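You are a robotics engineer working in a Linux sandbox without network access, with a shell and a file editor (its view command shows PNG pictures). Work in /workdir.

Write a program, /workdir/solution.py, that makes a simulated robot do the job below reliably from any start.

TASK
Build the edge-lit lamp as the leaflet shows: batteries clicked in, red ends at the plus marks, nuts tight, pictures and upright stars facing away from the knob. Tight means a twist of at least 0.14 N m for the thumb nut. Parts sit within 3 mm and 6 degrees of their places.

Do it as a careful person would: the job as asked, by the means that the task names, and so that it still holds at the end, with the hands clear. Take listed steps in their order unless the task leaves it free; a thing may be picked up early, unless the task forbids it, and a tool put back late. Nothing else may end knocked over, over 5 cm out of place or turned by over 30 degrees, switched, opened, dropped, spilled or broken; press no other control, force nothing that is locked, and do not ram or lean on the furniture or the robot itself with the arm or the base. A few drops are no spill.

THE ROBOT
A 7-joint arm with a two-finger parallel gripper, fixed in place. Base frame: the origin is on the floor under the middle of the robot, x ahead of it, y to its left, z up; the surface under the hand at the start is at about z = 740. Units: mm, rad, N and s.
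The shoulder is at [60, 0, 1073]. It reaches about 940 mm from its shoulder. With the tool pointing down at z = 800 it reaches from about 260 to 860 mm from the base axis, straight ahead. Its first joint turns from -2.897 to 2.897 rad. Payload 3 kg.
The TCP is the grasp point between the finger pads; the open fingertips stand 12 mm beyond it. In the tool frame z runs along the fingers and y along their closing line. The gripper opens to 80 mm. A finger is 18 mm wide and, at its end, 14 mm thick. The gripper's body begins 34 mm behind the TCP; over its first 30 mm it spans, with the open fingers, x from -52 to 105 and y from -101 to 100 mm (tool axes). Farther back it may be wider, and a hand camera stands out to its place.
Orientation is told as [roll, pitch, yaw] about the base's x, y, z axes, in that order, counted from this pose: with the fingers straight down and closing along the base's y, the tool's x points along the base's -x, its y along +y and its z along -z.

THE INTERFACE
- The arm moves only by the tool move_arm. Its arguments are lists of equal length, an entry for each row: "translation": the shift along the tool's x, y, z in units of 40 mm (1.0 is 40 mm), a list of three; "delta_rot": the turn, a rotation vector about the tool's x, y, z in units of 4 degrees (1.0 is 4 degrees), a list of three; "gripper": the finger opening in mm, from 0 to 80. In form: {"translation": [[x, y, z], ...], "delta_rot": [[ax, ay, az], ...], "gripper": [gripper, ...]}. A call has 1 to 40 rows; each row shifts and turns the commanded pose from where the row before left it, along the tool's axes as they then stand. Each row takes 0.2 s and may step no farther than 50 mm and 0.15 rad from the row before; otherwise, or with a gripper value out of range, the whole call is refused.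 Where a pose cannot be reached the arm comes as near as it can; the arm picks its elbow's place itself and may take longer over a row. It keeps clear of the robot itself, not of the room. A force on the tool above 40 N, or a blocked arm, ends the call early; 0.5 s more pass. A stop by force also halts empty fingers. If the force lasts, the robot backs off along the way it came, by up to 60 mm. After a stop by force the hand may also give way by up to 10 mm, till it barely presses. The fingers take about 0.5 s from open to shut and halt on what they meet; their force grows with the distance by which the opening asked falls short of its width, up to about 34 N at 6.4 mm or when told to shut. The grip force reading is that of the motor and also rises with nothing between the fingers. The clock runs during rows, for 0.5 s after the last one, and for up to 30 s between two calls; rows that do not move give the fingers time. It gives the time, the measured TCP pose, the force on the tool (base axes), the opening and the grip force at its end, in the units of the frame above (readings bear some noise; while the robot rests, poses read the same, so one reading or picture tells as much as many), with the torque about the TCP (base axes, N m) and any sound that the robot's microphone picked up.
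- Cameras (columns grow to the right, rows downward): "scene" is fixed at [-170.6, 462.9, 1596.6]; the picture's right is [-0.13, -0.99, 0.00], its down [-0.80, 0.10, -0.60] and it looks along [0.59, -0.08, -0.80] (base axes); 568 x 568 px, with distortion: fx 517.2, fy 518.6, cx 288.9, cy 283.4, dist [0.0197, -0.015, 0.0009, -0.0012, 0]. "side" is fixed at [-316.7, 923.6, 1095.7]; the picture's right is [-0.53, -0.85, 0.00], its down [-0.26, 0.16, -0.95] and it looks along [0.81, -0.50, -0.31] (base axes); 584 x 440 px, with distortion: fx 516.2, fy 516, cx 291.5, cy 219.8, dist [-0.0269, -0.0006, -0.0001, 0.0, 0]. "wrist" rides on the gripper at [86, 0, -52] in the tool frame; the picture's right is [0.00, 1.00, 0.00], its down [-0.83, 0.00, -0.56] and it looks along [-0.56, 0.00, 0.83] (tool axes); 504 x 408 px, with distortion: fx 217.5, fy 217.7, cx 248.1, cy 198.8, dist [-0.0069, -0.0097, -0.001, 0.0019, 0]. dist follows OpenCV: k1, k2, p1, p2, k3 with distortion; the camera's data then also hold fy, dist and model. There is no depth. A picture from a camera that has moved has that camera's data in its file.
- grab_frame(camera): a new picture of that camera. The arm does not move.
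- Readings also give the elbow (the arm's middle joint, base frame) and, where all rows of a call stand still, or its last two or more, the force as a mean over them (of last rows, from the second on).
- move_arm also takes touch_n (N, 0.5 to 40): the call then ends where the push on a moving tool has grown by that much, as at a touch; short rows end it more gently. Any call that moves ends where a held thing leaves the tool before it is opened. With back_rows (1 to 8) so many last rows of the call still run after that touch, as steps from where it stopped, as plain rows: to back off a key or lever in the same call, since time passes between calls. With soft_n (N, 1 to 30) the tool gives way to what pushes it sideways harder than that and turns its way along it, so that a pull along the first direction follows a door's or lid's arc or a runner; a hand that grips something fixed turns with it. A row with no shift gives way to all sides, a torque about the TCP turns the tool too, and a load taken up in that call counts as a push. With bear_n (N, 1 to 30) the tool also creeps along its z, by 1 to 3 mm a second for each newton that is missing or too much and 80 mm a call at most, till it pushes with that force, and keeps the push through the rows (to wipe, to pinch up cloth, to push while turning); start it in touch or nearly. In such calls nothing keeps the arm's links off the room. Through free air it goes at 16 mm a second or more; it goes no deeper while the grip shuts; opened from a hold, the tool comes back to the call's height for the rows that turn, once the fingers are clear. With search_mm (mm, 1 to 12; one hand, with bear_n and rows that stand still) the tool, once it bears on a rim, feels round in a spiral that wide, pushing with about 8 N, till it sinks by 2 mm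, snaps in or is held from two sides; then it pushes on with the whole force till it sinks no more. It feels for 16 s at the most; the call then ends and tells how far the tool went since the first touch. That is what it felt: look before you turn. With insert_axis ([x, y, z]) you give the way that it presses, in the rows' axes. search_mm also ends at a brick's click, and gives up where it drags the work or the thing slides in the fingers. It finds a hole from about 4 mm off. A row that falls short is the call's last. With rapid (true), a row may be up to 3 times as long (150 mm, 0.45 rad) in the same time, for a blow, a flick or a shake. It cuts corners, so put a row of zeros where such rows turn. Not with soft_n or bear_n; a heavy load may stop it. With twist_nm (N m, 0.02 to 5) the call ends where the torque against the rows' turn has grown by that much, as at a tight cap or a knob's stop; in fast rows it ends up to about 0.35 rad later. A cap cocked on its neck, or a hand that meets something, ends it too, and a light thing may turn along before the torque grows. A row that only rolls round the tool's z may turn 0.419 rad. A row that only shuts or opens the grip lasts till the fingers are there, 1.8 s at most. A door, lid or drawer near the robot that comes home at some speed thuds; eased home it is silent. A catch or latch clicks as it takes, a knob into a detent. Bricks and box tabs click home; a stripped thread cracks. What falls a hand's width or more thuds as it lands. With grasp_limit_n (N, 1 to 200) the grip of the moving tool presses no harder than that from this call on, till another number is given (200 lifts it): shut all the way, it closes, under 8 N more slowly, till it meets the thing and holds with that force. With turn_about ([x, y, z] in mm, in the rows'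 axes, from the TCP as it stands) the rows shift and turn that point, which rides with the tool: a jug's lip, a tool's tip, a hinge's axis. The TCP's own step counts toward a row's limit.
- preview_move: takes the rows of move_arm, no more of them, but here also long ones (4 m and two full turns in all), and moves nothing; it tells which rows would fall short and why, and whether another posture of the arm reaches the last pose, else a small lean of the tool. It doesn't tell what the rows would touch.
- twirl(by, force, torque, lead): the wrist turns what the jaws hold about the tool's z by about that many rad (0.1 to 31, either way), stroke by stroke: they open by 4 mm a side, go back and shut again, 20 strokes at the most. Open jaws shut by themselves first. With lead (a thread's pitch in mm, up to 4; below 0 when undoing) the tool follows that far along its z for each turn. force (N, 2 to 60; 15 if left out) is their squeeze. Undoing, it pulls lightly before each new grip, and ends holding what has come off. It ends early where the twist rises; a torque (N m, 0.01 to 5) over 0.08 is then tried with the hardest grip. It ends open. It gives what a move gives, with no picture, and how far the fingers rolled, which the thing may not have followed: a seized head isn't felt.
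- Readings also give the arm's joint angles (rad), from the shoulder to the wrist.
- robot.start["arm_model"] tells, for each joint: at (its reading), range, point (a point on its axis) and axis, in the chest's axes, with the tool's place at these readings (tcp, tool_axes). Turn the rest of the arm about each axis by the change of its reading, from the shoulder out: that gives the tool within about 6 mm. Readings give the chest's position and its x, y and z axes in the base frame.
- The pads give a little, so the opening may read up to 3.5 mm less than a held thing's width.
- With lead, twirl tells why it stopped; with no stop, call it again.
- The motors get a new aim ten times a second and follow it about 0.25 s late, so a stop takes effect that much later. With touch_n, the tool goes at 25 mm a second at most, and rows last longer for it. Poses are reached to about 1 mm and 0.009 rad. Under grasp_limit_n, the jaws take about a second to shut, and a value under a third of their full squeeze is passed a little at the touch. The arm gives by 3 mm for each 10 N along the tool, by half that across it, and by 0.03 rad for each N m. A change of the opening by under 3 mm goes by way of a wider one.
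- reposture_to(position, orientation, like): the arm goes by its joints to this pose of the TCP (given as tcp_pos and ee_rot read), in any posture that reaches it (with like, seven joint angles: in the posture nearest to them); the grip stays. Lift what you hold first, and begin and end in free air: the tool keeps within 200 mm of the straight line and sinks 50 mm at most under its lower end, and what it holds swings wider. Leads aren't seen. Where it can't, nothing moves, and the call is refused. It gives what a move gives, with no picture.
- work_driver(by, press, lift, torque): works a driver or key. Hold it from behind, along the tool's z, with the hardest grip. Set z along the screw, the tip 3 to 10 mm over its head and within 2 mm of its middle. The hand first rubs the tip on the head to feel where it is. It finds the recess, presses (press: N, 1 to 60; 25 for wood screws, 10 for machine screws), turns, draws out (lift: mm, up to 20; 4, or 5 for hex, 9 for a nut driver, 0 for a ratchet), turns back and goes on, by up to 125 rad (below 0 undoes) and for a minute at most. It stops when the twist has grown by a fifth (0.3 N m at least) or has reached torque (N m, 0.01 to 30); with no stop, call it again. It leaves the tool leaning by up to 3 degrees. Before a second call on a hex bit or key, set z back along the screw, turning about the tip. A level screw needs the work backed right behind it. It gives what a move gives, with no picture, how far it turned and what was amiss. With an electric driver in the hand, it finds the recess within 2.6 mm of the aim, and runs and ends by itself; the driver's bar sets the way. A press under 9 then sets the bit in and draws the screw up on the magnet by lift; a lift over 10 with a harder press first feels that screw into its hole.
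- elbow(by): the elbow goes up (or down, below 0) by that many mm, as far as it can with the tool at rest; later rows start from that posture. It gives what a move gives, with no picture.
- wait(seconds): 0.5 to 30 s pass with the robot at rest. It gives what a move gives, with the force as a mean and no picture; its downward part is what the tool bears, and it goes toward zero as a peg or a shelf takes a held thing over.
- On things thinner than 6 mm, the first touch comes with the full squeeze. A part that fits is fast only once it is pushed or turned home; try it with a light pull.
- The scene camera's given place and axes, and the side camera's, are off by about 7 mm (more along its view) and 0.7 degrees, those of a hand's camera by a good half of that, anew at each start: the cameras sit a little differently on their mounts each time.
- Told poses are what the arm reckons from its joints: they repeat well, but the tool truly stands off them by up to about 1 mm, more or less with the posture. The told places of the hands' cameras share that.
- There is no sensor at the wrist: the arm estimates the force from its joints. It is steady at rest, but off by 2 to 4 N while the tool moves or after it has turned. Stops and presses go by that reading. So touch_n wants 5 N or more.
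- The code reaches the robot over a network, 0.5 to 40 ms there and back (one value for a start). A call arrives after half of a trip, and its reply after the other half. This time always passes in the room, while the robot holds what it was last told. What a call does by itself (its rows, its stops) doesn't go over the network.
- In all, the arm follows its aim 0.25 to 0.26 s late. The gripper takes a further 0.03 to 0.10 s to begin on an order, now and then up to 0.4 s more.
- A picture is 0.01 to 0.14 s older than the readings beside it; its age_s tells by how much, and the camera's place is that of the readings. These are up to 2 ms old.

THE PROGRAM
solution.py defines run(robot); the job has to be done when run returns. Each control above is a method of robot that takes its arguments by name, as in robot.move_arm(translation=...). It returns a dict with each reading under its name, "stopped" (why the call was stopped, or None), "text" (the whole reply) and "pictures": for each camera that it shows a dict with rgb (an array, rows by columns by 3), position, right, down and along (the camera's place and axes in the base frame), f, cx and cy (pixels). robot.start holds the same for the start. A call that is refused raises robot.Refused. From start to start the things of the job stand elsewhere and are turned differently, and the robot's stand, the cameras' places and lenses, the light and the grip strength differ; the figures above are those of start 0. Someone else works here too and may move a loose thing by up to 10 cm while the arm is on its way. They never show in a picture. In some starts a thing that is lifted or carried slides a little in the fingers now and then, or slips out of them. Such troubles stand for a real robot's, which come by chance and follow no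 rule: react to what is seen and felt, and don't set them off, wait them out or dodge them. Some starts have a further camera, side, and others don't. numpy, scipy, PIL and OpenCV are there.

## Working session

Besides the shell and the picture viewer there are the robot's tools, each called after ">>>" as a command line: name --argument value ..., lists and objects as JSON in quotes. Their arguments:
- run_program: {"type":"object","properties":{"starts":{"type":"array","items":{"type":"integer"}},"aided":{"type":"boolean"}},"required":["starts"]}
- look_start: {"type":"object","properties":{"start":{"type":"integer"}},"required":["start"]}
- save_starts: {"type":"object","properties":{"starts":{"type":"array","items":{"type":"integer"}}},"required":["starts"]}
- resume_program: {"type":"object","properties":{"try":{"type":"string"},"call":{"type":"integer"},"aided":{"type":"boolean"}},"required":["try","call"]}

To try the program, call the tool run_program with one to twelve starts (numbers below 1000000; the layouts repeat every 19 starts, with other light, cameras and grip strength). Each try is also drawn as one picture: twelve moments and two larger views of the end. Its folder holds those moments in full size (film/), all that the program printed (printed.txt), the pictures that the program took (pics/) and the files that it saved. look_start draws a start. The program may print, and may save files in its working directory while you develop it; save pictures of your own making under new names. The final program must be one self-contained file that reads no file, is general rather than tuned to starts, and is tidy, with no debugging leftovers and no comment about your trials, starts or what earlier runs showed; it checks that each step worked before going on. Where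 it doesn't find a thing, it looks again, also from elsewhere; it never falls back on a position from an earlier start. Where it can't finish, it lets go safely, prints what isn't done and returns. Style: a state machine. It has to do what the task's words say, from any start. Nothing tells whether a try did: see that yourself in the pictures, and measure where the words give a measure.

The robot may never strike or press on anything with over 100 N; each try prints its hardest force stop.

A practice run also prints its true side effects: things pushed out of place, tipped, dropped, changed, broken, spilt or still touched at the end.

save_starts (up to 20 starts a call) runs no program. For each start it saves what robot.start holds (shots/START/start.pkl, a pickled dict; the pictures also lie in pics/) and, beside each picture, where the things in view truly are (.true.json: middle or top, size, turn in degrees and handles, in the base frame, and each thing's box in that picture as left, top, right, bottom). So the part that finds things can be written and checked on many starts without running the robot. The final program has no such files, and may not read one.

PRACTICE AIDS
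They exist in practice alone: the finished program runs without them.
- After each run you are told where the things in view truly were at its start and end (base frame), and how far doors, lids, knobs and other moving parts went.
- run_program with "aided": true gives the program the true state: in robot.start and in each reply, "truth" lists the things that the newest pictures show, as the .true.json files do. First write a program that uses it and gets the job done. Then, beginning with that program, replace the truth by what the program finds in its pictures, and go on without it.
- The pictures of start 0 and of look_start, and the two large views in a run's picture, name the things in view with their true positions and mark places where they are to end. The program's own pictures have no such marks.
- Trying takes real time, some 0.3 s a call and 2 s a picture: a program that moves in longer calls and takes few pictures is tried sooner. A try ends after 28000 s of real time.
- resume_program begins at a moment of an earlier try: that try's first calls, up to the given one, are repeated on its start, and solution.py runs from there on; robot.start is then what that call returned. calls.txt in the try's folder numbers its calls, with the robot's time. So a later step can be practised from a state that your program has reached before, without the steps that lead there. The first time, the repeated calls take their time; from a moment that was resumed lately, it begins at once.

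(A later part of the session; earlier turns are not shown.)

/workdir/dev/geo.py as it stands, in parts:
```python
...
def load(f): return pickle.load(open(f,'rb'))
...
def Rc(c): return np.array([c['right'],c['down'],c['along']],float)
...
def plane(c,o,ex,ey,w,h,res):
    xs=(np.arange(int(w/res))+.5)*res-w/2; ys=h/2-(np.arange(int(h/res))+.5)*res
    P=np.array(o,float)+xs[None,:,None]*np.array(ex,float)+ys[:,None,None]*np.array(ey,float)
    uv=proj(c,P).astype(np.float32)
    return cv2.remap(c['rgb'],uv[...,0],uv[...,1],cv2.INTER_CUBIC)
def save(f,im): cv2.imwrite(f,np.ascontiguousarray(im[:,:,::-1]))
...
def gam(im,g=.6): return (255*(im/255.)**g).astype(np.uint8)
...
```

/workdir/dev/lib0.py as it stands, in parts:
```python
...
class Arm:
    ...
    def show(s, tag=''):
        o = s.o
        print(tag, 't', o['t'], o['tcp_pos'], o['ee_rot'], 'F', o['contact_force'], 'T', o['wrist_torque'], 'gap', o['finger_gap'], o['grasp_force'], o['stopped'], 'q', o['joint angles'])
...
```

View /workdir/pics/a.png

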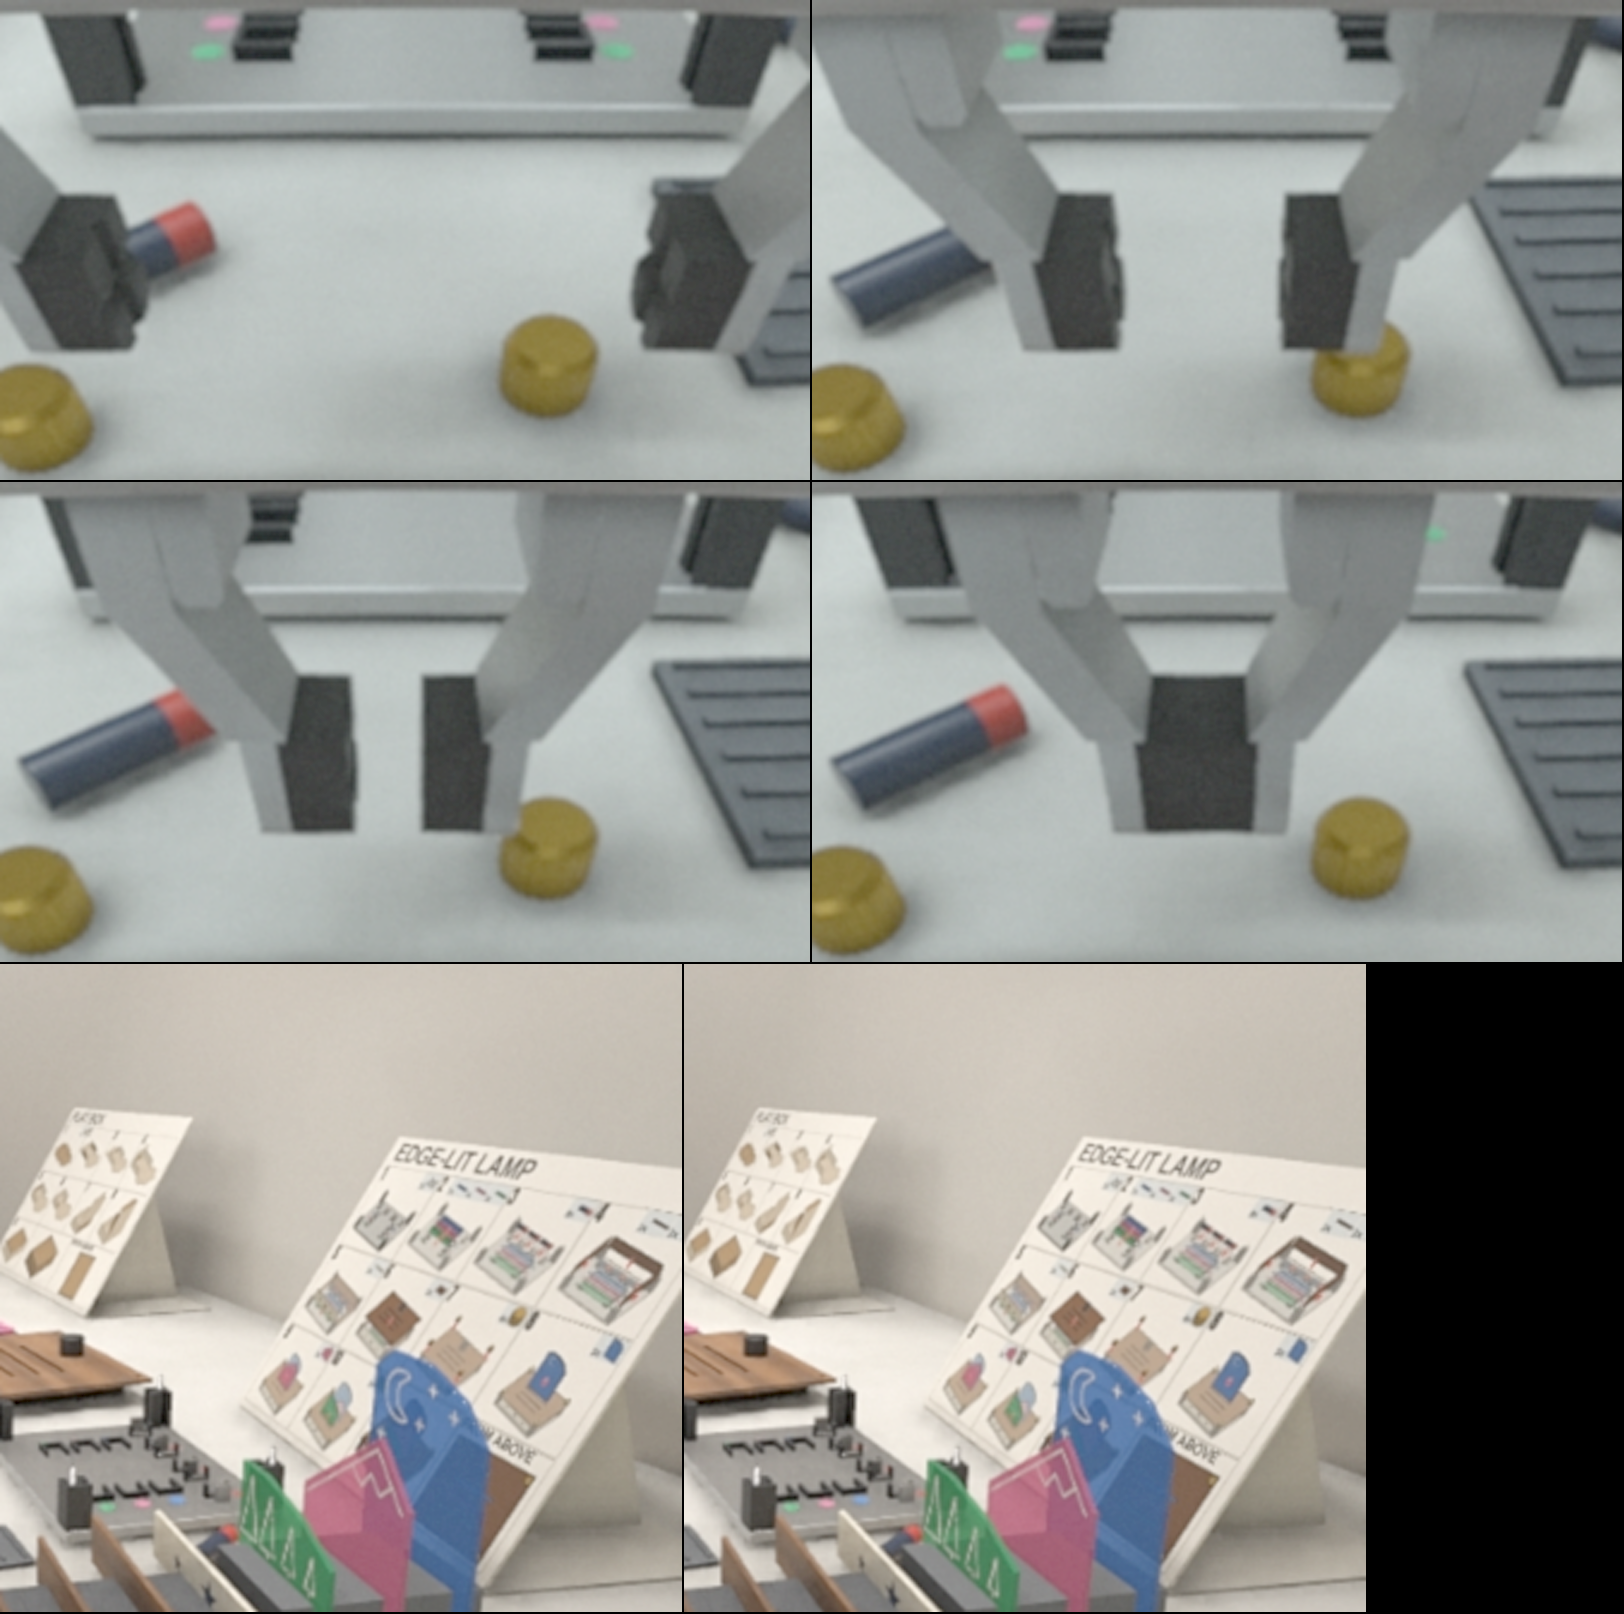

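View /workdir/pics/b.png

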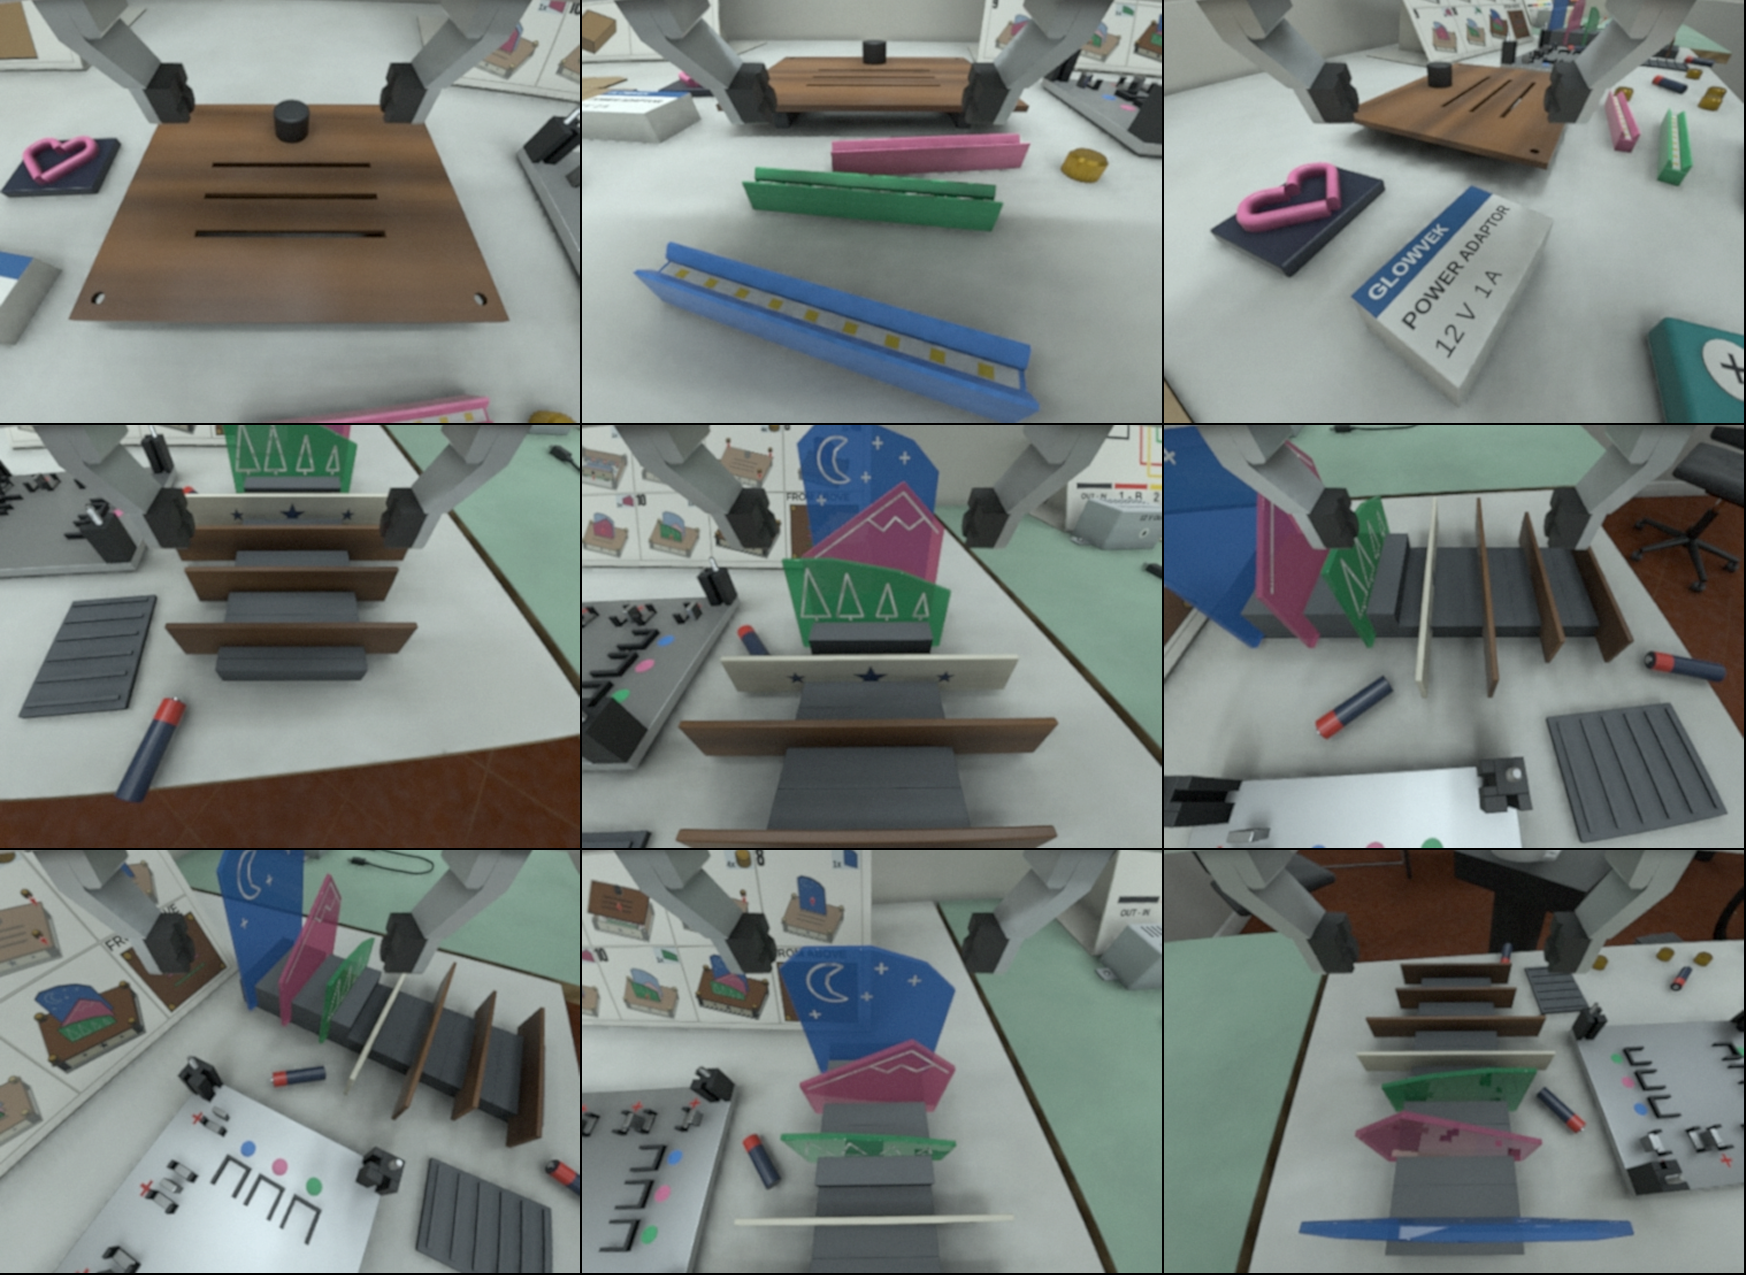

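```bash
cd /workdir; python3 -c "
import sys; sys.path.insert(0,'dev')
from geo import *
import glob
from scipy.spatial.transform import Rotation as Rot
for d in ['runs/005_start11/','runs/004_start4/','runs/003_start0/']:
    C=[load(f) for f in sorted(glob.glob(d+'*.pkl')) if 'side' not in f]
    Ms=Rot.from_matrix([c['R'].T@Rc(c).T for c in C]); M=Ms.mean()
    print(M.as_matrix().T.round(4).tolist(), ((M.inv()*Ms).as_rotvec()*1000).std(0).round(2))
    A=[];b=[]
    for c in C:
        R=Rc(c).T@M.as_matrix().T; A.append(np.c_[R,np.eye(3)]); b.append(c['position']-c['tcp'])
    x=np.linalg.lstsq(np.vstack(A),np.concatenate(b),rcond=None)[0]; print(x.round(2),(np.vstack(A)@x-np.concatenate(b)).reshape(-1,3).std(0).round(2))
for i in range(19):
    s=load(f'shots/{i}/start.pkl'); c=s['pictures']['wrist']; print(i,(c['position']-s['tcp_pos']).round(1),c['along'],c['right'],c['cx'],c['cy'],c['f'])
"
```

```text
[[-0.0009, 1.0, 0.0002], [-0.8269, -0.0006, -0.5624], [-0.5624, -0.0007, 0.8269]] [0.36 0.61 0.61]
[ 8.640e+01  5.000e-02 -5.172e+01  9.500e-01 -9.000e-01  3.600e-01] [0.16 0.19 0.19]
[[-0.0017, 1.0, -0.0004], [-0.827, -0.0016, -0.5622], [-0.5622, -0.0006, 0.827]] [0.66 0.93 0.78]
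[ 8.636e+01 -2.000e-02 -5.676e+01 -4.100e-01 -1.270e+00 -4.650e+00] [0.13 0.12 0.16]
[[-0.0018, 1.0, -0.0009], [-0.8272, -0.002, -0.5619], [-0.5619, -0.0002, 0.8272]] [0.52 0.76 0.82]
[ 86.33  -0.13 -52.36  -1.01   0.47  -0.21] [0.12 0.17 0.13]
0 [-87.4   0.5  52.1] [ 5.603e-01 -4.000e-04 -8.283e-01] [1.6e-03 1.0e+00 6.0e-04] 248.1 198.8 217.5
1 [-85.9  -0.9  52.2] [ 0.5613  0.0016 -0.8277] [-0.0012  1.      0.0012] 248.1 198.8 217.5
2 [-86.2  -1.   52.2] [ 0.5615 -0.002  -0.8274] [ 0.0018  1.     -0.0012] 248.1 198.8 217.5
3 [-85.4   1.1  52.1] [ 0.5636 -0.0018 -0.8261] [ 0.0017  1.     -0.001 ] 248.1 198.8 217.5
4 [-86.6  -1.2  52.2] [ 0.5612 -0.001  -0.8277] [1.9e-03 1.0e+00 1.0e-04] 248.1 198.8 217.5
5 [-85.2   0.1  52.4] [ 0.5619  0.     -0.8271] [-1.1e-03  1.0e+00 -7.0e-04] 248.1 198.8 217.5
6 [-85.1   0.7  52.1] [ 0.5617  0.0031 -0.8274] [-0.0018  1.      0.0024] 248.1 198.8 217.5
7 [-86.2  -0.9  52.1] [ 0.5617 -0.0012 -0.8274] [ 1.3e-03  1.0e+00 -5.0e-04] 248.1 198.8 217.5
8 [-87.5  -0.9  51.9] [ 0.5636 -0.0019 -0.826 ] [ 9.0e-04  1.0e+00 -1.7e-03] 248.1 198.8 217.5
9 [-86.8   1.6  52. ] [ 5.631e-01 -5.000e-04 -8.264e-01] [1.9e-03 1.0e+00 7.0e-04] 248.1 198.8 217.5
10 [-86.1  -1.1  52. ] [ 5.625e-01 -4.000e-04 -8.268e-01] [-0.0016  1.     -0.0017] 248.1 198.8 217.5
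11 [-85.2  -0.9  51.9] [ 5.625e-01 -5.000e-04 -8.268e-01] [ 7.e-04  1.e+00 -1.e-04] 248.1 198.8 217.5
12 [-85.6   0.1  52. ] [ 0.5623 -0.0009 -0.8269] [ 1.e-03  1.e+00 -4.e-04] 248.1 198.8 217.5
13 [-86.7  -1.6  51.8] [ 5.641e-01 -1.000e-04 -8.258e-01] [-0.0044  1.     -0.0031] 248.1 198.8 217.5
14 [-87.5   1.3  52. ] [ 5.636e-01 -6.000e-04 -8.260e-01] [ 0.0011  1.     -0.    ] 248.1 198.8 217.5
15 [-87.8  -0.4  52.2] [ 0.5604  0.0012 -0.8282] [-2.3e-03  1.0e+00 -1.0e-04] 248.1 198.8 217.5
16 [-87.   -1.1  52.3] [ 5.623e-01 -6.000e-04 -8.269e-01] [ 4.e-04  1.e+00 -4.e-04] 248.1 198.8 217.5
17 [-85.3   0.5  52.1] [ 5.617e-01 -4.000e-04 -8.274e-01] [ 3.e-04  1.e+00 -3.e-04] 248.1 198.8 217.5
18 [-86.8   1.   52.1] [ 5.630e-01 -6.000e-04 -8.265e-01] [ 9.e-04  1.e+00 -0.e+00] 248.1 198.8 217.5
```

```bash
cd /workdir; mkdir -p src; cat > src/a_geometry.py <<'E'
"""Builds the edge-lit lamp in the leaflet's order, guided by the wrist camera and by touch.

Lengths are in mm and angles in rad. Poses are 4 x 4 matrices. In the lamp's own frame x runs
to the right as seen from the front, y towards the batteries, and z up from the base plate.
"""
import math
from itertools import product

import cv2
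import numpy as np

cv2.setNumThreads(1)

# ---------------------------------------------------------------------------- geometry

UP = np.array([0.0, 0.0, 1.0])
FINGERS_DOWN = np.diag([-1.0, 1.0, -1.0, 1.0])
inv = np.linalg.inv
norm = np.linalg.norm


def shift(x=0.0, y=0.0, z=0.0):
    pose = np.eye(4)
    pose[:3, 3] = x, y, z
    return pose


def turn(x=0.0, y=0.0, z=0.0):
    """The turn by a rotation vector."""
    pose = np.eye(4)
    pose[:3, :3] = cv2.Rodrigues(np.array([x, y, z], float))[0]
    return pose


def flat(x, y, z, yaw):
    """A level pose."""
    return shift(x, y, z) @ turn(z=yaw)


def nudge(six):
    return shift(*six[:3]) @ turn(*six[3:])


def offset(a, b):
    """The shift and rotation vector that lead from pose a to pose b, in a's axes."""
    step = inv(a) @ b
    return np.r_[step[:3, 3], cv2.Rodrigues(step[:3, :3])[0].ravel()]


def apply(pose, points):
    return np.asarray(points, float) @ pose[:3, :3].T + pose[:3, 3]


def yaw_of(pose):
    return math.atan2(-pose[0, 1], pose[1, 1])


def wrap(angle):
    return (angle + math.pi) % (2 * math.pi) - math.pi


def unit(vector):
    return vector / np.maximum(norm(vector, axis=-1, keepdims=True), 1e-9)


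def raised(pose, height):
    return shift(z=height) @ pose


def hand_at(point, yaw, lean=0.0):
    """A tool pose with the camera looking towards yaw; a positive lean points the fingers that way too."""
    return flat(*point, yaw) @ turn(y=-lean) @ FINGERS_DOWN


def least_squares(misfit, sigma, start=None, rounds=4, spread=0.3):
    """Robust Gauss-Newton fit of parameters that are expected within sigma of zero."""
    x = np.zeros(len(sigma)) if start is None else start.copy()
    steps = np.minimum(sigma, 1e-3)
    for _ in range(rounds):
        error = misfit(x)
        slope = np.stack([(misfit(x + step * axis) - error) / step
                          for step, axis in zip(steps, np.eye(len(x)))], 1)
        scale = max(spread, 1.5 * np.median(np.abs(error)))
        weight = 0.25 / (scale ** 2 + error ** 2) * scale ** 2 / (scale ** 2 + 0.1 * error ** 2)
        normal = slope.T @ (slope * weight[:, None]) + np.diag(sigma ** -2.0)
        x -= np.linalg.solve(normal, slope.T @ (weight * error) + x / sigma ** 2)
    return x, np.sqrt(np.diag(inv(normal)))
E
cat > src/b_solids.py <<'E'


# ---------------------------------------------------------------------------- solid models

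# Colours relative to the table's, as red, green, blue.
TONES = {
    "pale": (1.0, 1.0, 1.0), "plate": (0.8, 0.8, 0.8), "black": (0.15, 0.15, 0.15),
    "green": (0.15, 0.6, 0.33), "pink": (0.8, 0.3, 0.52), "blue": (0.17, 0.35, 0.72),
    "red": (0.8, 0.2, 0.17), "navy": (0.17, 0.2, 0.3), "wood": (0.55, 0.36, 0.23),
    "birch": (1.0, 0.97, 0.82), "brass": (0.65, 0.46, 0.08), "slot": (0.15, 0.1, 0.07),
    "grey": (0.3, 0.32, 0.35), "unknown": (math.nan,) * 3,
}


class Solid:
    """A convex prism: an outline in x and y, drawn along z and then placed."""

    def __init__(self, outline, low, high, tone, place=np.eye(4), spacing=2.5):
        outline = cv2.convexHull(np.array(outline, np.float32))[:, 0].astype(float)
        count = len(outline)
        sides = unit(np.roll(outline, -1, 0) - outline) @ [[0, -1, 0], [1, 0, 0]]
        bottom, top = (np.c_[outline, np.full(count, z)] for z in (low, high))
        self.tone = np.array(TONES[tone])
        self.corners = apply(place, np.vstack([bottom, top]))
        self.normals = np.vstack([sides, -UP, UP]) @ place[:3, :3].T
        self.levels = (self.corners @ self.normals.T).max(0)
        points, tangents, faces = [], [], []
        for i in range(count):
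            j = (i + 1) % count
            for a, b, pair in ((i, j, (i, count)), (count + i, count + j, (i, count + 1)), (j, count + j, (i, j))):
                line = self.corners[b] - self.corners[a]
                n = max(1, round(norm(line) / spacing)) if norm(line) > 0.5 else 0
                points += [self.corners[a] + line * (k + 0.5) / n for k in range(n)]
                tangents += [unit(line)] * n
                faces += [self.normals[list(pair)]] * n
        self.points, self.tangents, self.faces = np.array(points), np.array(tangents), np.array(faces)

    def depths(self, eye, rays):
        """How far along each ray the solid is met; infinite for a miss."""
        towards = rays @ self.normals.T
        with np.errstate(divide="ignore", invalid="ignore"):
            reach = (self.levels - self.normals @ eye) / towards
        enter = np.where(towards < 0, reach, 0.0).max(1)
        leave = np.where(towards >= 0, reach, np.inf).min(1)
        return np.where(enter < leave, enter, np.inf)

    def distances(self, points):
        """A lower bound of each point's distance from the solid."""
        return (points @ self.normals.T - self.levels).max(1)


ALONG_X = np.array([[0, 0, 1, 0], [1, 0, 0, 0], [0, 1, 0, 0], [0, 0, 0, 1.0]])
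ALONG_Y = np.array([[1, 0, 0, 0], [0, 0, -1, 0], [0, 1, 0, 0], [0, 0, 0, 1.0]])


def box(xs, ys, zs, tone, spacing=2.5):
    return Solid(list(product(xs, ys)), min(zs), max(zs), tone, spacing=spacing)


def disc(x, y, radius, zs, tone, place=np.eye(4), sides=24):
    angles = np.arange(sides) * 2 * math.pi / sides
    return Solid(np.c_[x + radius * np.cos(angles), y + radius * np.sin(angles)], *zs, tone, place)


def span(middle, half):
    return middle - half, middle + half


class Body:
    """A rigid thing made of solids, at a pose; the pose is None while it is not known."""

    def __init__(self, name, solids, pose=None):
        self.name, self.solids, self.pose = name, solids, pose
        self.corners = np.vstack([solid.corners for solid in solids])

    def at(self, pose):
        return Body(self.name, self.solids, pose)
E
cat > src/d_view.py <<'E'


# ---------------------------------------------------------------------------- pictures

# The wrist camera's nominal pose on the tool: columns are the picture's right, down and along.
MOUNT = shift(86.3, 0.0, -52.0) @ turn(y=-0.5972) @ turn(z=math.pi / 2)
CONTRAST = 1.3 * np.eye(3) - 1.0 / 3.0


class View:
    """One picture with its camera, white-balanced on the table."""

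    def __init__(self, picture, tool=None, gap=80.0, mount=MOUNT):
        self.focal = np.array([picture["f"], picture["fy"]], float)
        self.centre = np.array([picture["cx"], picture["cy"]], float)
        self.dist = np.array(picture["dist"], float)
        self.pose = np.eye(4)
        self.pose[:3] = np.array([picture[key] for key in ("right", "down", "along", "position")], float).T
        left, _, right = np.linalg.svd(self.pose[:3, :3])
        self.pose[:3, :3] = left @ right
        self.tool, self.gap = None, gap
        rgb = np.asarray(picture["rgb"], np.float32)
        self.last_row = len(rgb) - 1
        if tool is not None:
            self.tool = self.pose @ inv(MOUNT)
            self.tool[:3, 3] = tool
            self.pose = self.tool @ mount
            self.last_row = int(self.centre[1] + 0.70 * self.focal[1])
        self.rgb = rgb / self._white(rgb[:self.last_row:4, ::4].reshape(-1, 3))

    @staticmethod
    def _white(pixels):
        pixels = pixels[np.ptp(pixels, axis=1) < 0.3 * pixels.max(1)]
        level = pixels.sum(1)
        low, high = np.percentile(level, [60, 90])
        return np.median(pixels[(level >= low) & (level <= high)], axis=0).astype(np.float32)

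    def pixels(self, local):
        """Where points given in the camera's axes show."""
        x, y = np.moveaxis(np.clip(local[..., :2] / np.maximum(local[..., 2:], 1e-3), -1.8, 1.8), -1, 0)
        k1, k2, p1, p2, k3 = self.dist
        r = x * x + y * y
        gain = 1 + r * (k1 + r * (k2 + r * k3))
        bent = np.stack([x * gain + 2 * p1 * x * y + p2 * (r + 2 * x * x),
                         y * gain + 2 * p2 * x * y + p1 * (r + 2 * y * y)], -1)
        return bent * self.focal + self.centre

    def project(self, points):
        return self.pixels(apply(inv(self.pose), points))

    def rays(self, pixels):
        ideal = (pixels - self.centre) / self.focal
        for _ in range(3):
            ideal = ideal + (pixels - self.pixels(np.c_[ideal, np.ones(len(ideal))])) / self.focal
        return unit(np.c_[ideal, np.ones(len(ideal))]) @ self.pose[:3, :3].T

    def ground(self, pixels, height):
        """Where the pixels' rays meet a level plane."""
        rays = self.rays(np.asarray(pixels, float).reshape(-1, 2))
        return self.pose[:3, 3] + rays * ((height - self.pose[2, 3]) / np.minimum(rays[:, 2:], -1e-3))

    def shows(self, pixels, margin=3):
        size = np.array([self.rgb.shape[1] - 1, self.last_row])
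        return ((pixels >= margin) & (pixels <= size - margin)).all(-1)

    def colours(self, pixels):
        grid = pixels.reshape(len(pixels), -1, 2).astype(np.float32)
        taken = cv2.remap(self.rgb, grid, None, cv2.INTER_CUBIC, borderMode=cv2.BORDER_REPLICATE)
        return taken.reshape(*pixels.shape[:-1], 3)

    def tones(self, pixels, bodies):
        """The colour that the models predict at each pixel, and the solid that gives it."""
        rays = self.rays(pixels)
        nearest = np.full(len(pixels), np.inf)
        tones = np.ones((len(pixels), 3))
        owners = np.zeros(len(pixels), np.int64)
        for body in bodies:
            to_camera = inv(self.pose) @ body.pose
            eye, local = inv(to_camera)[:3, 3], rays @ body.pose[:3, :3]
            for solid in body.solids:
                corners = apply(to_camera, solid.corners)
                if corners[:, 2].min() > 5:
                    outline = self.pixels(corners)
                    near = np.flatnonzero(((pixels > outline.min(0) - 3) & (pixels < outline.max(0) + 3)).all(1))
                else:
                    near = np.arange(len(pixels) if corners[:, 2].max() > 0 else 0)
                if len(near):
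                    depth = solid.depths(eye, local[near])
                    first = depth < nearest[near]
                    hit = near[first]
                    nearest[hit], tones[hit], owners[hit] = depth[first], solid.tone, id(solid)
        return tones, owners


class Edges:
    """The outline of a body as one view should show it, matched with the edges that it does show."""

    def __init__(self, view, body, others, reach, most=900):
        self.view = view
        self.points, self.normals, self.found = np.zeros((0, 3)), np.zeros((0, 2)), np.zeros((0, 2))
        self.expected = 0
        points, tangents, outward, owners = self._outline(view, body)
        where = view.project(apply(body.pose, points))
        along = view.project(apply(body.pose, points + 0.2 * tangents)) - where
        normals = unit(along) @ [[0, 1.0], [-1.0, 0]]
        normals *= np.sign(((view.project(apply(body.pose, points + 0.2 * outward)) - where) * normals).sum(1))[:, None]
        keep = np.flatnonzero(view.shows(where) & (norm(along, axis=1) > 0.02))
        keep = keep[::len(keep) // (3 * most) + 1]
        if not len(keep):
            return
        points, where, normals, owners = points[keep], where[keep], normals[keep], owners[keep]
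        probes = where + np.array([-0.1, -1.5, 0.3, 2.5])[:, None, None] * normals
        tones, met = view.tones(probes.reshape(-1, 2), [body, *others])
        tones = tones.reshape(4, -1, 3)
        contrast = (tones[0] - tones[2]) @ CONTRAST
        keep = ((met[:len(points)] == owners) & (norm(contrast, axis=1) > 0.1)
                & (norm(tones[1] - tones[0], axis=1) < 0.1) & (norm(tones[3] - tones[2], axis=1) < 0.3))
        self.expected = int(keep.sum())
        if self.expected:
            self._search(points[keep], where[keep], normals[keep], contrast[keep], reach)

    @staticmethod
    def _outline(view, body):
        eye = apply(inv(body.pose), view.pose[:3, 3])
        parts = []
        for solid in body.solids:
            facing = np.einsum("nkj,nj->nk", solid.faces, eye - solid.points) > 0
            rim = (facing[:, 0] != facing[:, 1]) & np.isfinite(solid.tone[0])
            parts.append((solid.points[rim], solid.tangents[rim], solid.faces[rim].sum(1),
                          np.full(rim.sum(), id(solid))))
        return [np.concatenate(column) for column in zip(*parts)]

    def _search(self, points, where, normals, contrast, reach):
        steps = np.arange(-reach - 1.5, reach + 1.6, 0.5)
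        across = normals @ [[0, 1.0], [-1.0, 0]]
        line = where[:, None] + steps[:, None] * normals[:, None]
        colours = sum(self.view.colours(line + side * across[:, None]) for side in (-0.8, 0.0, 0.8)) / 3
        profile = np.einsum("nsc,nc->ns", colours @ CONTRAST, contrast / (contrast ** 2).sum(1)[:, None])
        fall = profile[:, :-4] + profile[:, 1:-3] - profile[:, 3:-1] - profile[:, 4:]
        steps = steps[2:-2]
        inner = fall[:, 1:-1]
        peak = (inner >= fall[:, :-2]) & (inner > fall[:, 2:]) & (inner > 0.2)
        score = peak * np.minimum(inner, 0.9) * (1 - 0.45 * (steps[1:-1] / reach) ** 2)
        best, rows = score.argmax(1), np.arange(len(points))
        before, top, after = (fall[rows, best + k] for k in range(3))
        slide = steps[best + 1] + 0.25 * (after - before) / np.maximum(2 * top - before - after, 1e-6)
        good = score[rows, best] > 0
        self.points, self.normals = points[good], normals[good]
        self.found = (where + slide[:, None] * normals)[good]

    def misfit(self, to_camera):
        """Signed pixel distances of the model's edge points from the edges found."""
        return ((self.view.pixels(apply(to_camera, self.points)) - self.found) * self.normals).sum(1)
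E
cat > dev/base_model.py <<'E'
def lamp_base(g):
    solids = [box((-110, 110), (-85, 85), (-6, 0), "plate")]
    for sx, sy in product((-1, 1), repeat=2):
        H = (0, g['post'])
        for xs, ys in (((g['sx'], 110), (g['sy'], 85)), ((90, g['sx']), (g['y1'], 85)), ((90, g['sx']), (g['sy'], g['y0'])),
                       ((90, g['x0']), (65, g['sy'])), ((g['x1'], 110), (65, g['sy']))):
            solids.append(box(sx * np.array(xs), sy * np.array(ys), H, "black"))
        solids.append(disc(sx * 103, sy * 78, 2.5, (34, 48), "unknown", sides=8))
    for side, (tone, y) in product((-1, 1), (("green", g['r0']), ("pink", g['r1']), ("blue", g['r2']))):
        solids.append(disc(side * g['dx'], y, g['dr'], (0, 0.1), tone))
        solids.append(box((side * g['e0'], side * g['e1']), span(y, g['w1']), (0, g['ch']), "black"))
        for wall in (-1, 1):
            solids.append(box((side * g['e2'], side * g['e0']), (y + wall * g['w0'], y + wall * g['w1']), (0, g['ch']), "black"))
    for x, end, side in product((-g['bx'], 0, g['bx']), (-1, 1), (-1, 1)):
        solids.append(box(span(x + g['cx'] * end, g['cw']), (g['by'] + side * g['j0'], g['by'] + side * g['j1']), (0, g['jh']), "black"))
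    for x, end in product((-56, 0, 56), (-1, 1)):
        solids.append(box(span(x + 18 * end, 2.5), span(48, 7), (0, 3), "unknown"))
    for x in (-84, -28, 28, 84):
        solids.append(box(span(x, 2), span(48, 6), (0, 15), "unknown"))
    return solids
G = dict(post=33.5, sx=96, sy=71, y0=74.4, y1=79.6, x0=99.4, x1=104.6, r0=-40, r1=-12, r2=16, dx=74, dr=6, e0=60.5, e1=63.5, e2=42, w0=7.5, w1=10.5, ch=5, bx=56, cx=18, cw=2.5, by=48, j0=7.3, j1=10.3, jh=12)
E
cat > dev/m2.py <<'E'
import sys,time; sys.path.insert(0,'/workdir/dev')
for f in ('src/a_geometry.py','src/b_solids.py','src/d_view.py','dev/base_model.py'): exec(open('/workdir/'+f).read())
from geo import load,save,tile,gam
from scipy.optimize import least_squares as LS
def fingers0(v):
    s=[]
    for sg in(-1,1):
        h=v.gap/2
        s.append(Solid([(sg*(h-2),13),(sg*(h+14),13),(sg*(h+16),-8),(sg*(h-2),-8)],-10,10,'unknown',ALONG_X))
        s.append(Solid([(sg*(h+5),-5),(sg*(h+17),-5),(sg*(h+32),-28),(sg*(h+32),-50),(sg*(h+9),-50)],-11,11,'unknown',ALONG_X))
    return Body('f',s,v.tool)
def draw(v,es,s=2):
    im=cv2.resize(gam(np.clip(v.rgb*170,0,255)),None,fx=s,fy=s,interpolation=cv2.INTER_CUBIC)
    for e,T in es:
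        for p,m in zip(v.pixels(apply(T,e.points)),e.misfit(T)): cv2.circle(im,tuple(((p+.5)*s*16-8).astype(int)),16,(0,255,0) if abs(m)<.6 else (255,0,0),-1,cv2.LINE_AA,4)
    return im[::-1,::-1]
if __name__=='__main__':
  V=[View(c,c['tcp'],c['gap'],MOUNT@nudge([-4.58,-1,1.2,-.005,-.0006,0])) for c in [load(f'/workdir/runs/004_start4/b{k}.pkl') for k in range(21)]]
  print(MOUNT.round(4))
  B=flat(409+.4,551+1.27,750.6,np.radians(136.58))@shift(0,0.5,0)
  rel=[inv(v.pose)@B for v in V]
  keys=[k for k in G if k not in('dx',)]
  for it,reach in enumerate((5,3,2,2,2)):
    t=time.time(); body=Body('b',lamp_base(G)); E=[]
    for i,v in enumerate(V):
        e=Edges(v,body.at(v.pose@rel[i]),[fingers0(v)],reach); E.append(e)
        x,sd=least_squares(lambda x:e.misfit(rel[i]@nudge(x)),np.array([3,3,3,.02,.02,.02])); rel[i]=rel[i]@nudge(x)
    m=np.concatenate([e.misfit(r) for e,r in zip(E,rel)]); print(time.time()-t,len(m),sum(e.expected for e in E),np.median(np.abs(m)),np.median(m))
    if it<2: continue
    allp=lambda g:np.vstack([s.points for s in lamp_base(g)])
    P0=allp(G); from scipy.spatial import cKDTree; tr=cKDTree(P0); idx=[tr.query(e.points)[1] for e in E]; D=[]
    for k in keys:
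        for h in(1e-2,-1e-2):
            P1=allp({**G,k:G[k]+h})
            if P1.shape==P0.shape and np.abs(P1-P0).max()<.05: D.append((P1-P0)/h); break
        else: print('skip',k); D.append(P0*0)
    D=np.array(D); n=len(keys)
    def res(x):
        P=P0+np.tensordot(x[:n],D,1); out=[]
        for i,e in enumerate(E):
            e.points=P[idx[i]]; out.append(e.misfit(rel[i]@nudge(x[n+1+6*i:n+7+6*i]))+x[n])
        return np.concatenate(out)
    x,sd=least_squares(res,np.r_[np.ones(n)*.5,1,[1,1,1,.01,.01,.01]*21],rounds=2)
    for k,d in zip(keys,x): G[k]+=d
    for i in range(21): rel[i]=rel[i]@nudge(x[n+1+6*i:n+7+6*i])
    print('bias',x[n],{k:round(float(v),2) for k,v in G.items()})
  def res(x): return np.concatenate([e.misfit(inv(v.pose@nudge(x[:6]))@B@nudge(x[6:])) for e,v in zip(E,V)])
  x,sd=least_squares(res,np.array([3,3,3,.02,.02,.02]*2),rounds=6); print(x.round(4),sd.round(4))
  for i,v in enumerate(V): print(i,(offset(B@nudge(x[6:]),v.pose@nudge(x[:6])@rel[i])*[1,1,1,1e3,1e3,1e3]).round(1),end=';')
  save('/workdir/pics/a.png',draw(V[13],[(E[13],rel[13])]))
E
python3 dev/m2.py
```

```text
[[  0.      -0.8269  -0.5623  86.3   ]
 [  1.       0.       0.       0.    ]
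 [  0.      -0.5623   0.8269 -52.    ]
 [  0.       0.       0.       1.    ]]
0.5671305656433105 15005 15623 0.3810605681762072 0.2738665304828061
0.547882080078125 14580 15645 0.3494737322204391 0.2533447152003685
0.5323805809020996 14402 15642 0.3424636989752261 0.2543780693221428
bias -0.40209853110226845 {'post': 33.63, 'sx': 95.66, 'sy': 70.82, 'y0': 74.44, 'y1': 79.46, 'x0': 99.41, 'x1': 104.44, 'r0': -40.05, 'r1': -12.05, 'r2': 15.92, 'dx': 74.0, 'dr': 6.18, 'e0': 60.48, 'e1': 63.59, 'e2': 42.09, 'w0': 7.6, 'w1': 10.58, 'ch': 5.55, 'bx': 56.8, 'cx': 17.99, 'cw': 2.82, 'by': 47.95, 'j0': 7.39, 'j1': 10.33, 'jh': 11.17}
0.5336551666259766 14109 15264 0.3824352906923469 0.34723656997729946
bias -0.4264857224881068 {'post': 33.69, 'sx': 95.56, 'sy': 70.72, 'y0': 74.44, 'y1': 79.45, 'x0': 99.41, 'x1': 104.4, 'r0': -40.09, 'r1': -12.08, 'r2': 15.9, 'dx': 74.0, 'dr': 6.21, 'e0': 60.48, 'e1': 63.61, 'e2': 42.08, 'w0': 7.61, 'w1': 10.59, 'ch': 5.64, 'bx': 56.96, 'cx': 17.99, 'cw': 2.9, 'by': 47.93, 'j0': 7.4, 'j1': 10.34, 'jh': 11.09}
0.5211100578308105 14084 15252 0.4049210134662897 0.37203732847522664
bias -0.43321931129666624 {'post': 33.71, 'sx': 95.53, 'sy': 70.68, 'y0': 74.44, 'y1': 79.46, 'x0': 99.41, 'x1': 104.4, 'r0': -40.1, 'r1': -12.09, 'r2': 15.9, 'dx': 74.0, 'dr': 6.22, 'e0': 60.48, 'e1': 63.62, 'e2': 42.08, 'w0': 7.61, 'w1': 10.59, 'ch': 5.66, 'bx': 56.98, 'cx': 17.99, 'cw': 2.91, 'by': 47.92, 'j0': 7.41, 'j1': 10.35, 'jh': 11.08}
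[-3.7310e-01  4.6900e-01 -1.1672e+00 -2.0000e-04  8.0000e-04 -9.0000e-04
 -4.4200e-02  8.0160e-01  8.9840e-01  9.0000e-04  3.0000e-04  4.0000e-04] [4.7200e-02 1.0856e+00 1.5792e+00 3.0000e-04 3.0000e-04 2.0000e-04
 1.9100e-02 1.5900e-02 1.9137e+00 5.0000e-04 3.0000e-04 3.0000e-04]
0 [ 0.   0.2 -0.3  0.3 -0.1  0.3];1 [-0.2  0.5 -0.5  1.2  0.1 -1.9];2 [-0.5 -0.3 -0.4 -1.6  1.5  0. ];3 [ 0.2  0.1 -0.1 -2.1 -1.1  0.5];4 [ 0.2 -0.1 -0.6 -0.2 -2.9  0.7];5 [ 0.2 -0.1 -0.2 -3.1 -2.8  0.5];6 [ 0.2  0.4 -0.6 -2.6 -5.2  0.1];7 [-0.2  0.3  0.1 -3.9 -0.4  0.3];8 [0.6 0.2 0.6 2.4 1.4 0.1];9 [ 0.1  0.2  0.   2.6 -2.7  0.5];10 [ 0.1  0.   0.2  0.9 -1.6 -2.8];11 [ 0.2 -0.  -0.2  3.1  7.   1.8];12 [ 0.1  0.2 -0.4 10.4  7.7  0.9];13 [ 0.6 -0.6  0.2 -4.1 -1.7  1.9];14 [-0.1 -0.1  0.4  2.  -0.8  0.8];15 [ 0.2 -0.   0.  -0.8 -0.2  0.8];16 [-0.5  0.2  0.7 -2.2 -0.6  0.4];17 [0.  0.1 0.  0.1 0.8 0.8];18 [-0.6  0.1  0.3 -1.9  1.7 -1.4];19 [-0.1 -0.1  0.4 -3.9 -0.7  0.4];20 [ 0.2 -0.1  0.5  1.5  0.4 -0. ];
```

View /workdir/pics/a.png

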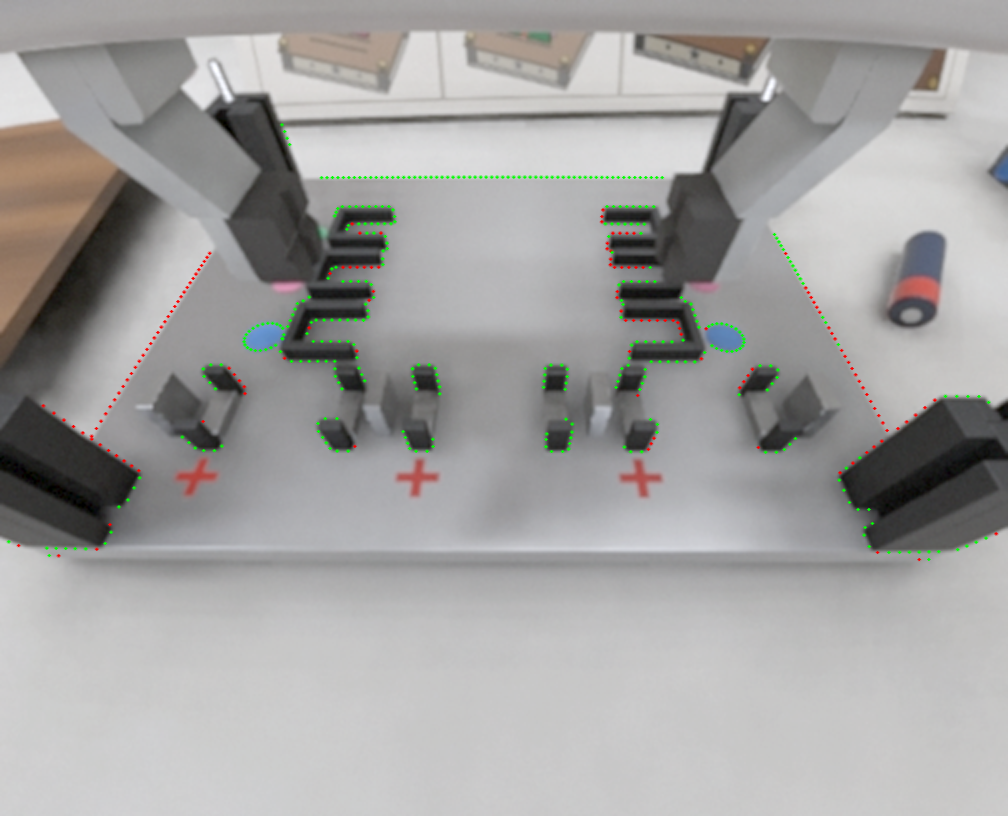

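```bash
cd /workdir; python3 - <<'E'
s=open('src/d_view.py').read()
a=s.index('        profile = np.einsum("nsc'); b=s.index('        good = score[rows')
s=s[:a]+'''        weights = contrast @ CONTRAST / (contrast ** 2).sum(1)[:, None]
        fall, light_fall = (self._fall(np.einsum("nsc,nc->ns", values, weights))
                            for values in (colours, np.maximum(colours, 0) ** 2.2))
        steps = steps[2:-2]
        inner = fall[:, 2:-2]
        peak = (inner >= fall[:, 1:-3]) & (inner > fall[:, 3:-1]) & (inner > 0.2)
        score = peak * np.minimum(inner, 0.9) * (1 - 0.45 * (steps[2:-2] / reach) ** 2)
        best, rows = score.argmax(1) + 2, np.arange(len(points))
        # Lenses blur the light itself, so the edge is placed on linear values.
        best += np.argmax([light_fall[rows, best + k] for k in (-1, 0, 1)], 0) - 1
        before, top, after = (light_fall[rows, best + k] for k in (-1, 0, 1))
        slide = steps[best] + np.clip(0.25 * (after - before) / np.maximum(2 * top - before - after, 1e-6), -0.4, 0.4)
'''+s[b:]
s=s.replace('good = score[rows, best] > 0','good = score.max(1) > 0').replace('np.arange(-reach - 1.5, reach + 1.6, 0.5)','np.arange(-reach - 2, reach + 2.1, 0.5)')
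s=s.replace('''    def misfit(self, to_camera):''','''    @staticmethod
    def _fall(profile):
        return profile[:, :-4] + profile[:, 1:-3] - profile[:, 3:-1] - profile[:, 4:]

    def misfit(self, to_camera):''')
open('src/d_view.py','w').write(s)
E
sed -i 's/(-6, 0), "plate"/(-6, 0), "pale"/; s/ch=5, bx=56/ch=6, bx=57/; s/cw=2.5/cw=3/; s/jh=12/jh=11/; s/product((-56, 0, 56)/product((-57, 0, 57)/; s/18 \* end, 2.5/18 * end, 3/; s/(-84, -28, 28, 84)/(-85.5, -28.5, 28.5, 85.5)/; s/post=33.5/post=34/' dev/base_model.py; python3 dev/m2.py | tail -5 | cut -c1-900
```

```text
bias -0.018015659534931106 {'post': 33.83, 'sx': 95.8, 'sy': 70.77, 'y0': 74.49, 'y1': 79.53, 'x0': 99.48, 'x1': 104.52, 'r0': -40.03, 'r1': -12.02, 'r2': 15.99, 'dx': 74.0, 'dr': 6.14, 'e0': 60.53, 'e1': 63.65, 'e2': 42.07, 'w0': 7.6, 'w1': 10.6, 'ch': 5.66, 'bx': 56.98, 'cx': 18.0, 'cw': 2.93, 'by': 48.01, 'j0': 7.44, 'j1': 10.38, 'jh': 11.18}
[-4.167e-01  4.655e-01 -8.857e-01  9.000e-04  1.000e-03 -1.100e-03
 -1.400e-03  7.036e-01  6.222e-01 -1.300e-03  1.000e-04  6.000e-04] [3.6500e-02 1.0060e+00 1.4626e+00 3.0000e-04 2.0000e-04 2.0000e-04
 1.3100e-02 1.1200e-02 1.7726e+00 4.0000e-04 3.0000e-04 2.0000e-04]
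0 [-0.1  0.2 -0.7  2.6  1.4  0.3];1 [-0.2  0.5 -0.8  1.9  0.8 -1.9];2 [-0.6 -0.3 -0.5 -0.4 -0.   0.4];3 [ 0.2  0.1 -0.4 -0.6 -2.2  1. ];4 [ 0.3 -0.  -1.   2.2 -3.4  0.6];5 [ 0.2  0.  -0.6  0.9 -3.   0.8];6 [ 0.2  0.4 -0.6 -0.5 -4.1  0.9];7 [-0.3  0.2 -0.1 -1.4  0.7 -0.4];8 [0.5 0.1 0.4 2.1 1.3 0.6];9 [ 0.3  0.1 -0.3 -0.5 -3.6 -0.1];10 [ 0.1 -0.   0.   2.8 -1.3 -2.9];11 [ 0.2 -0.1  0.   1.8 -0.1  1.3];12 [ 0.1  0.1 -0.8  3.2 -0.3  0.7];13 [ 0.5 -0.6  0.1 -2.4 -1.   1.7];14 [-0.2 -0.2  0.2  1.2  0.6 -0. ];15 [ 0.2  0.1 -0.5  3.2  0.4  0.9];16 [-0.5  0.2  0.5 -1.4 -0.4  0.4];17 [-0.   0.1 -0.2  1.   2.1  1. ];18 [-0.5  0.1 -0.2 -0.3 -3.3 -0.9];19 [-0.1 -0.1  0.3 -1.7 -0.2  0.3];20 [ 0.1 -0.1  0.3 -0.3  1.1  0.5];
```

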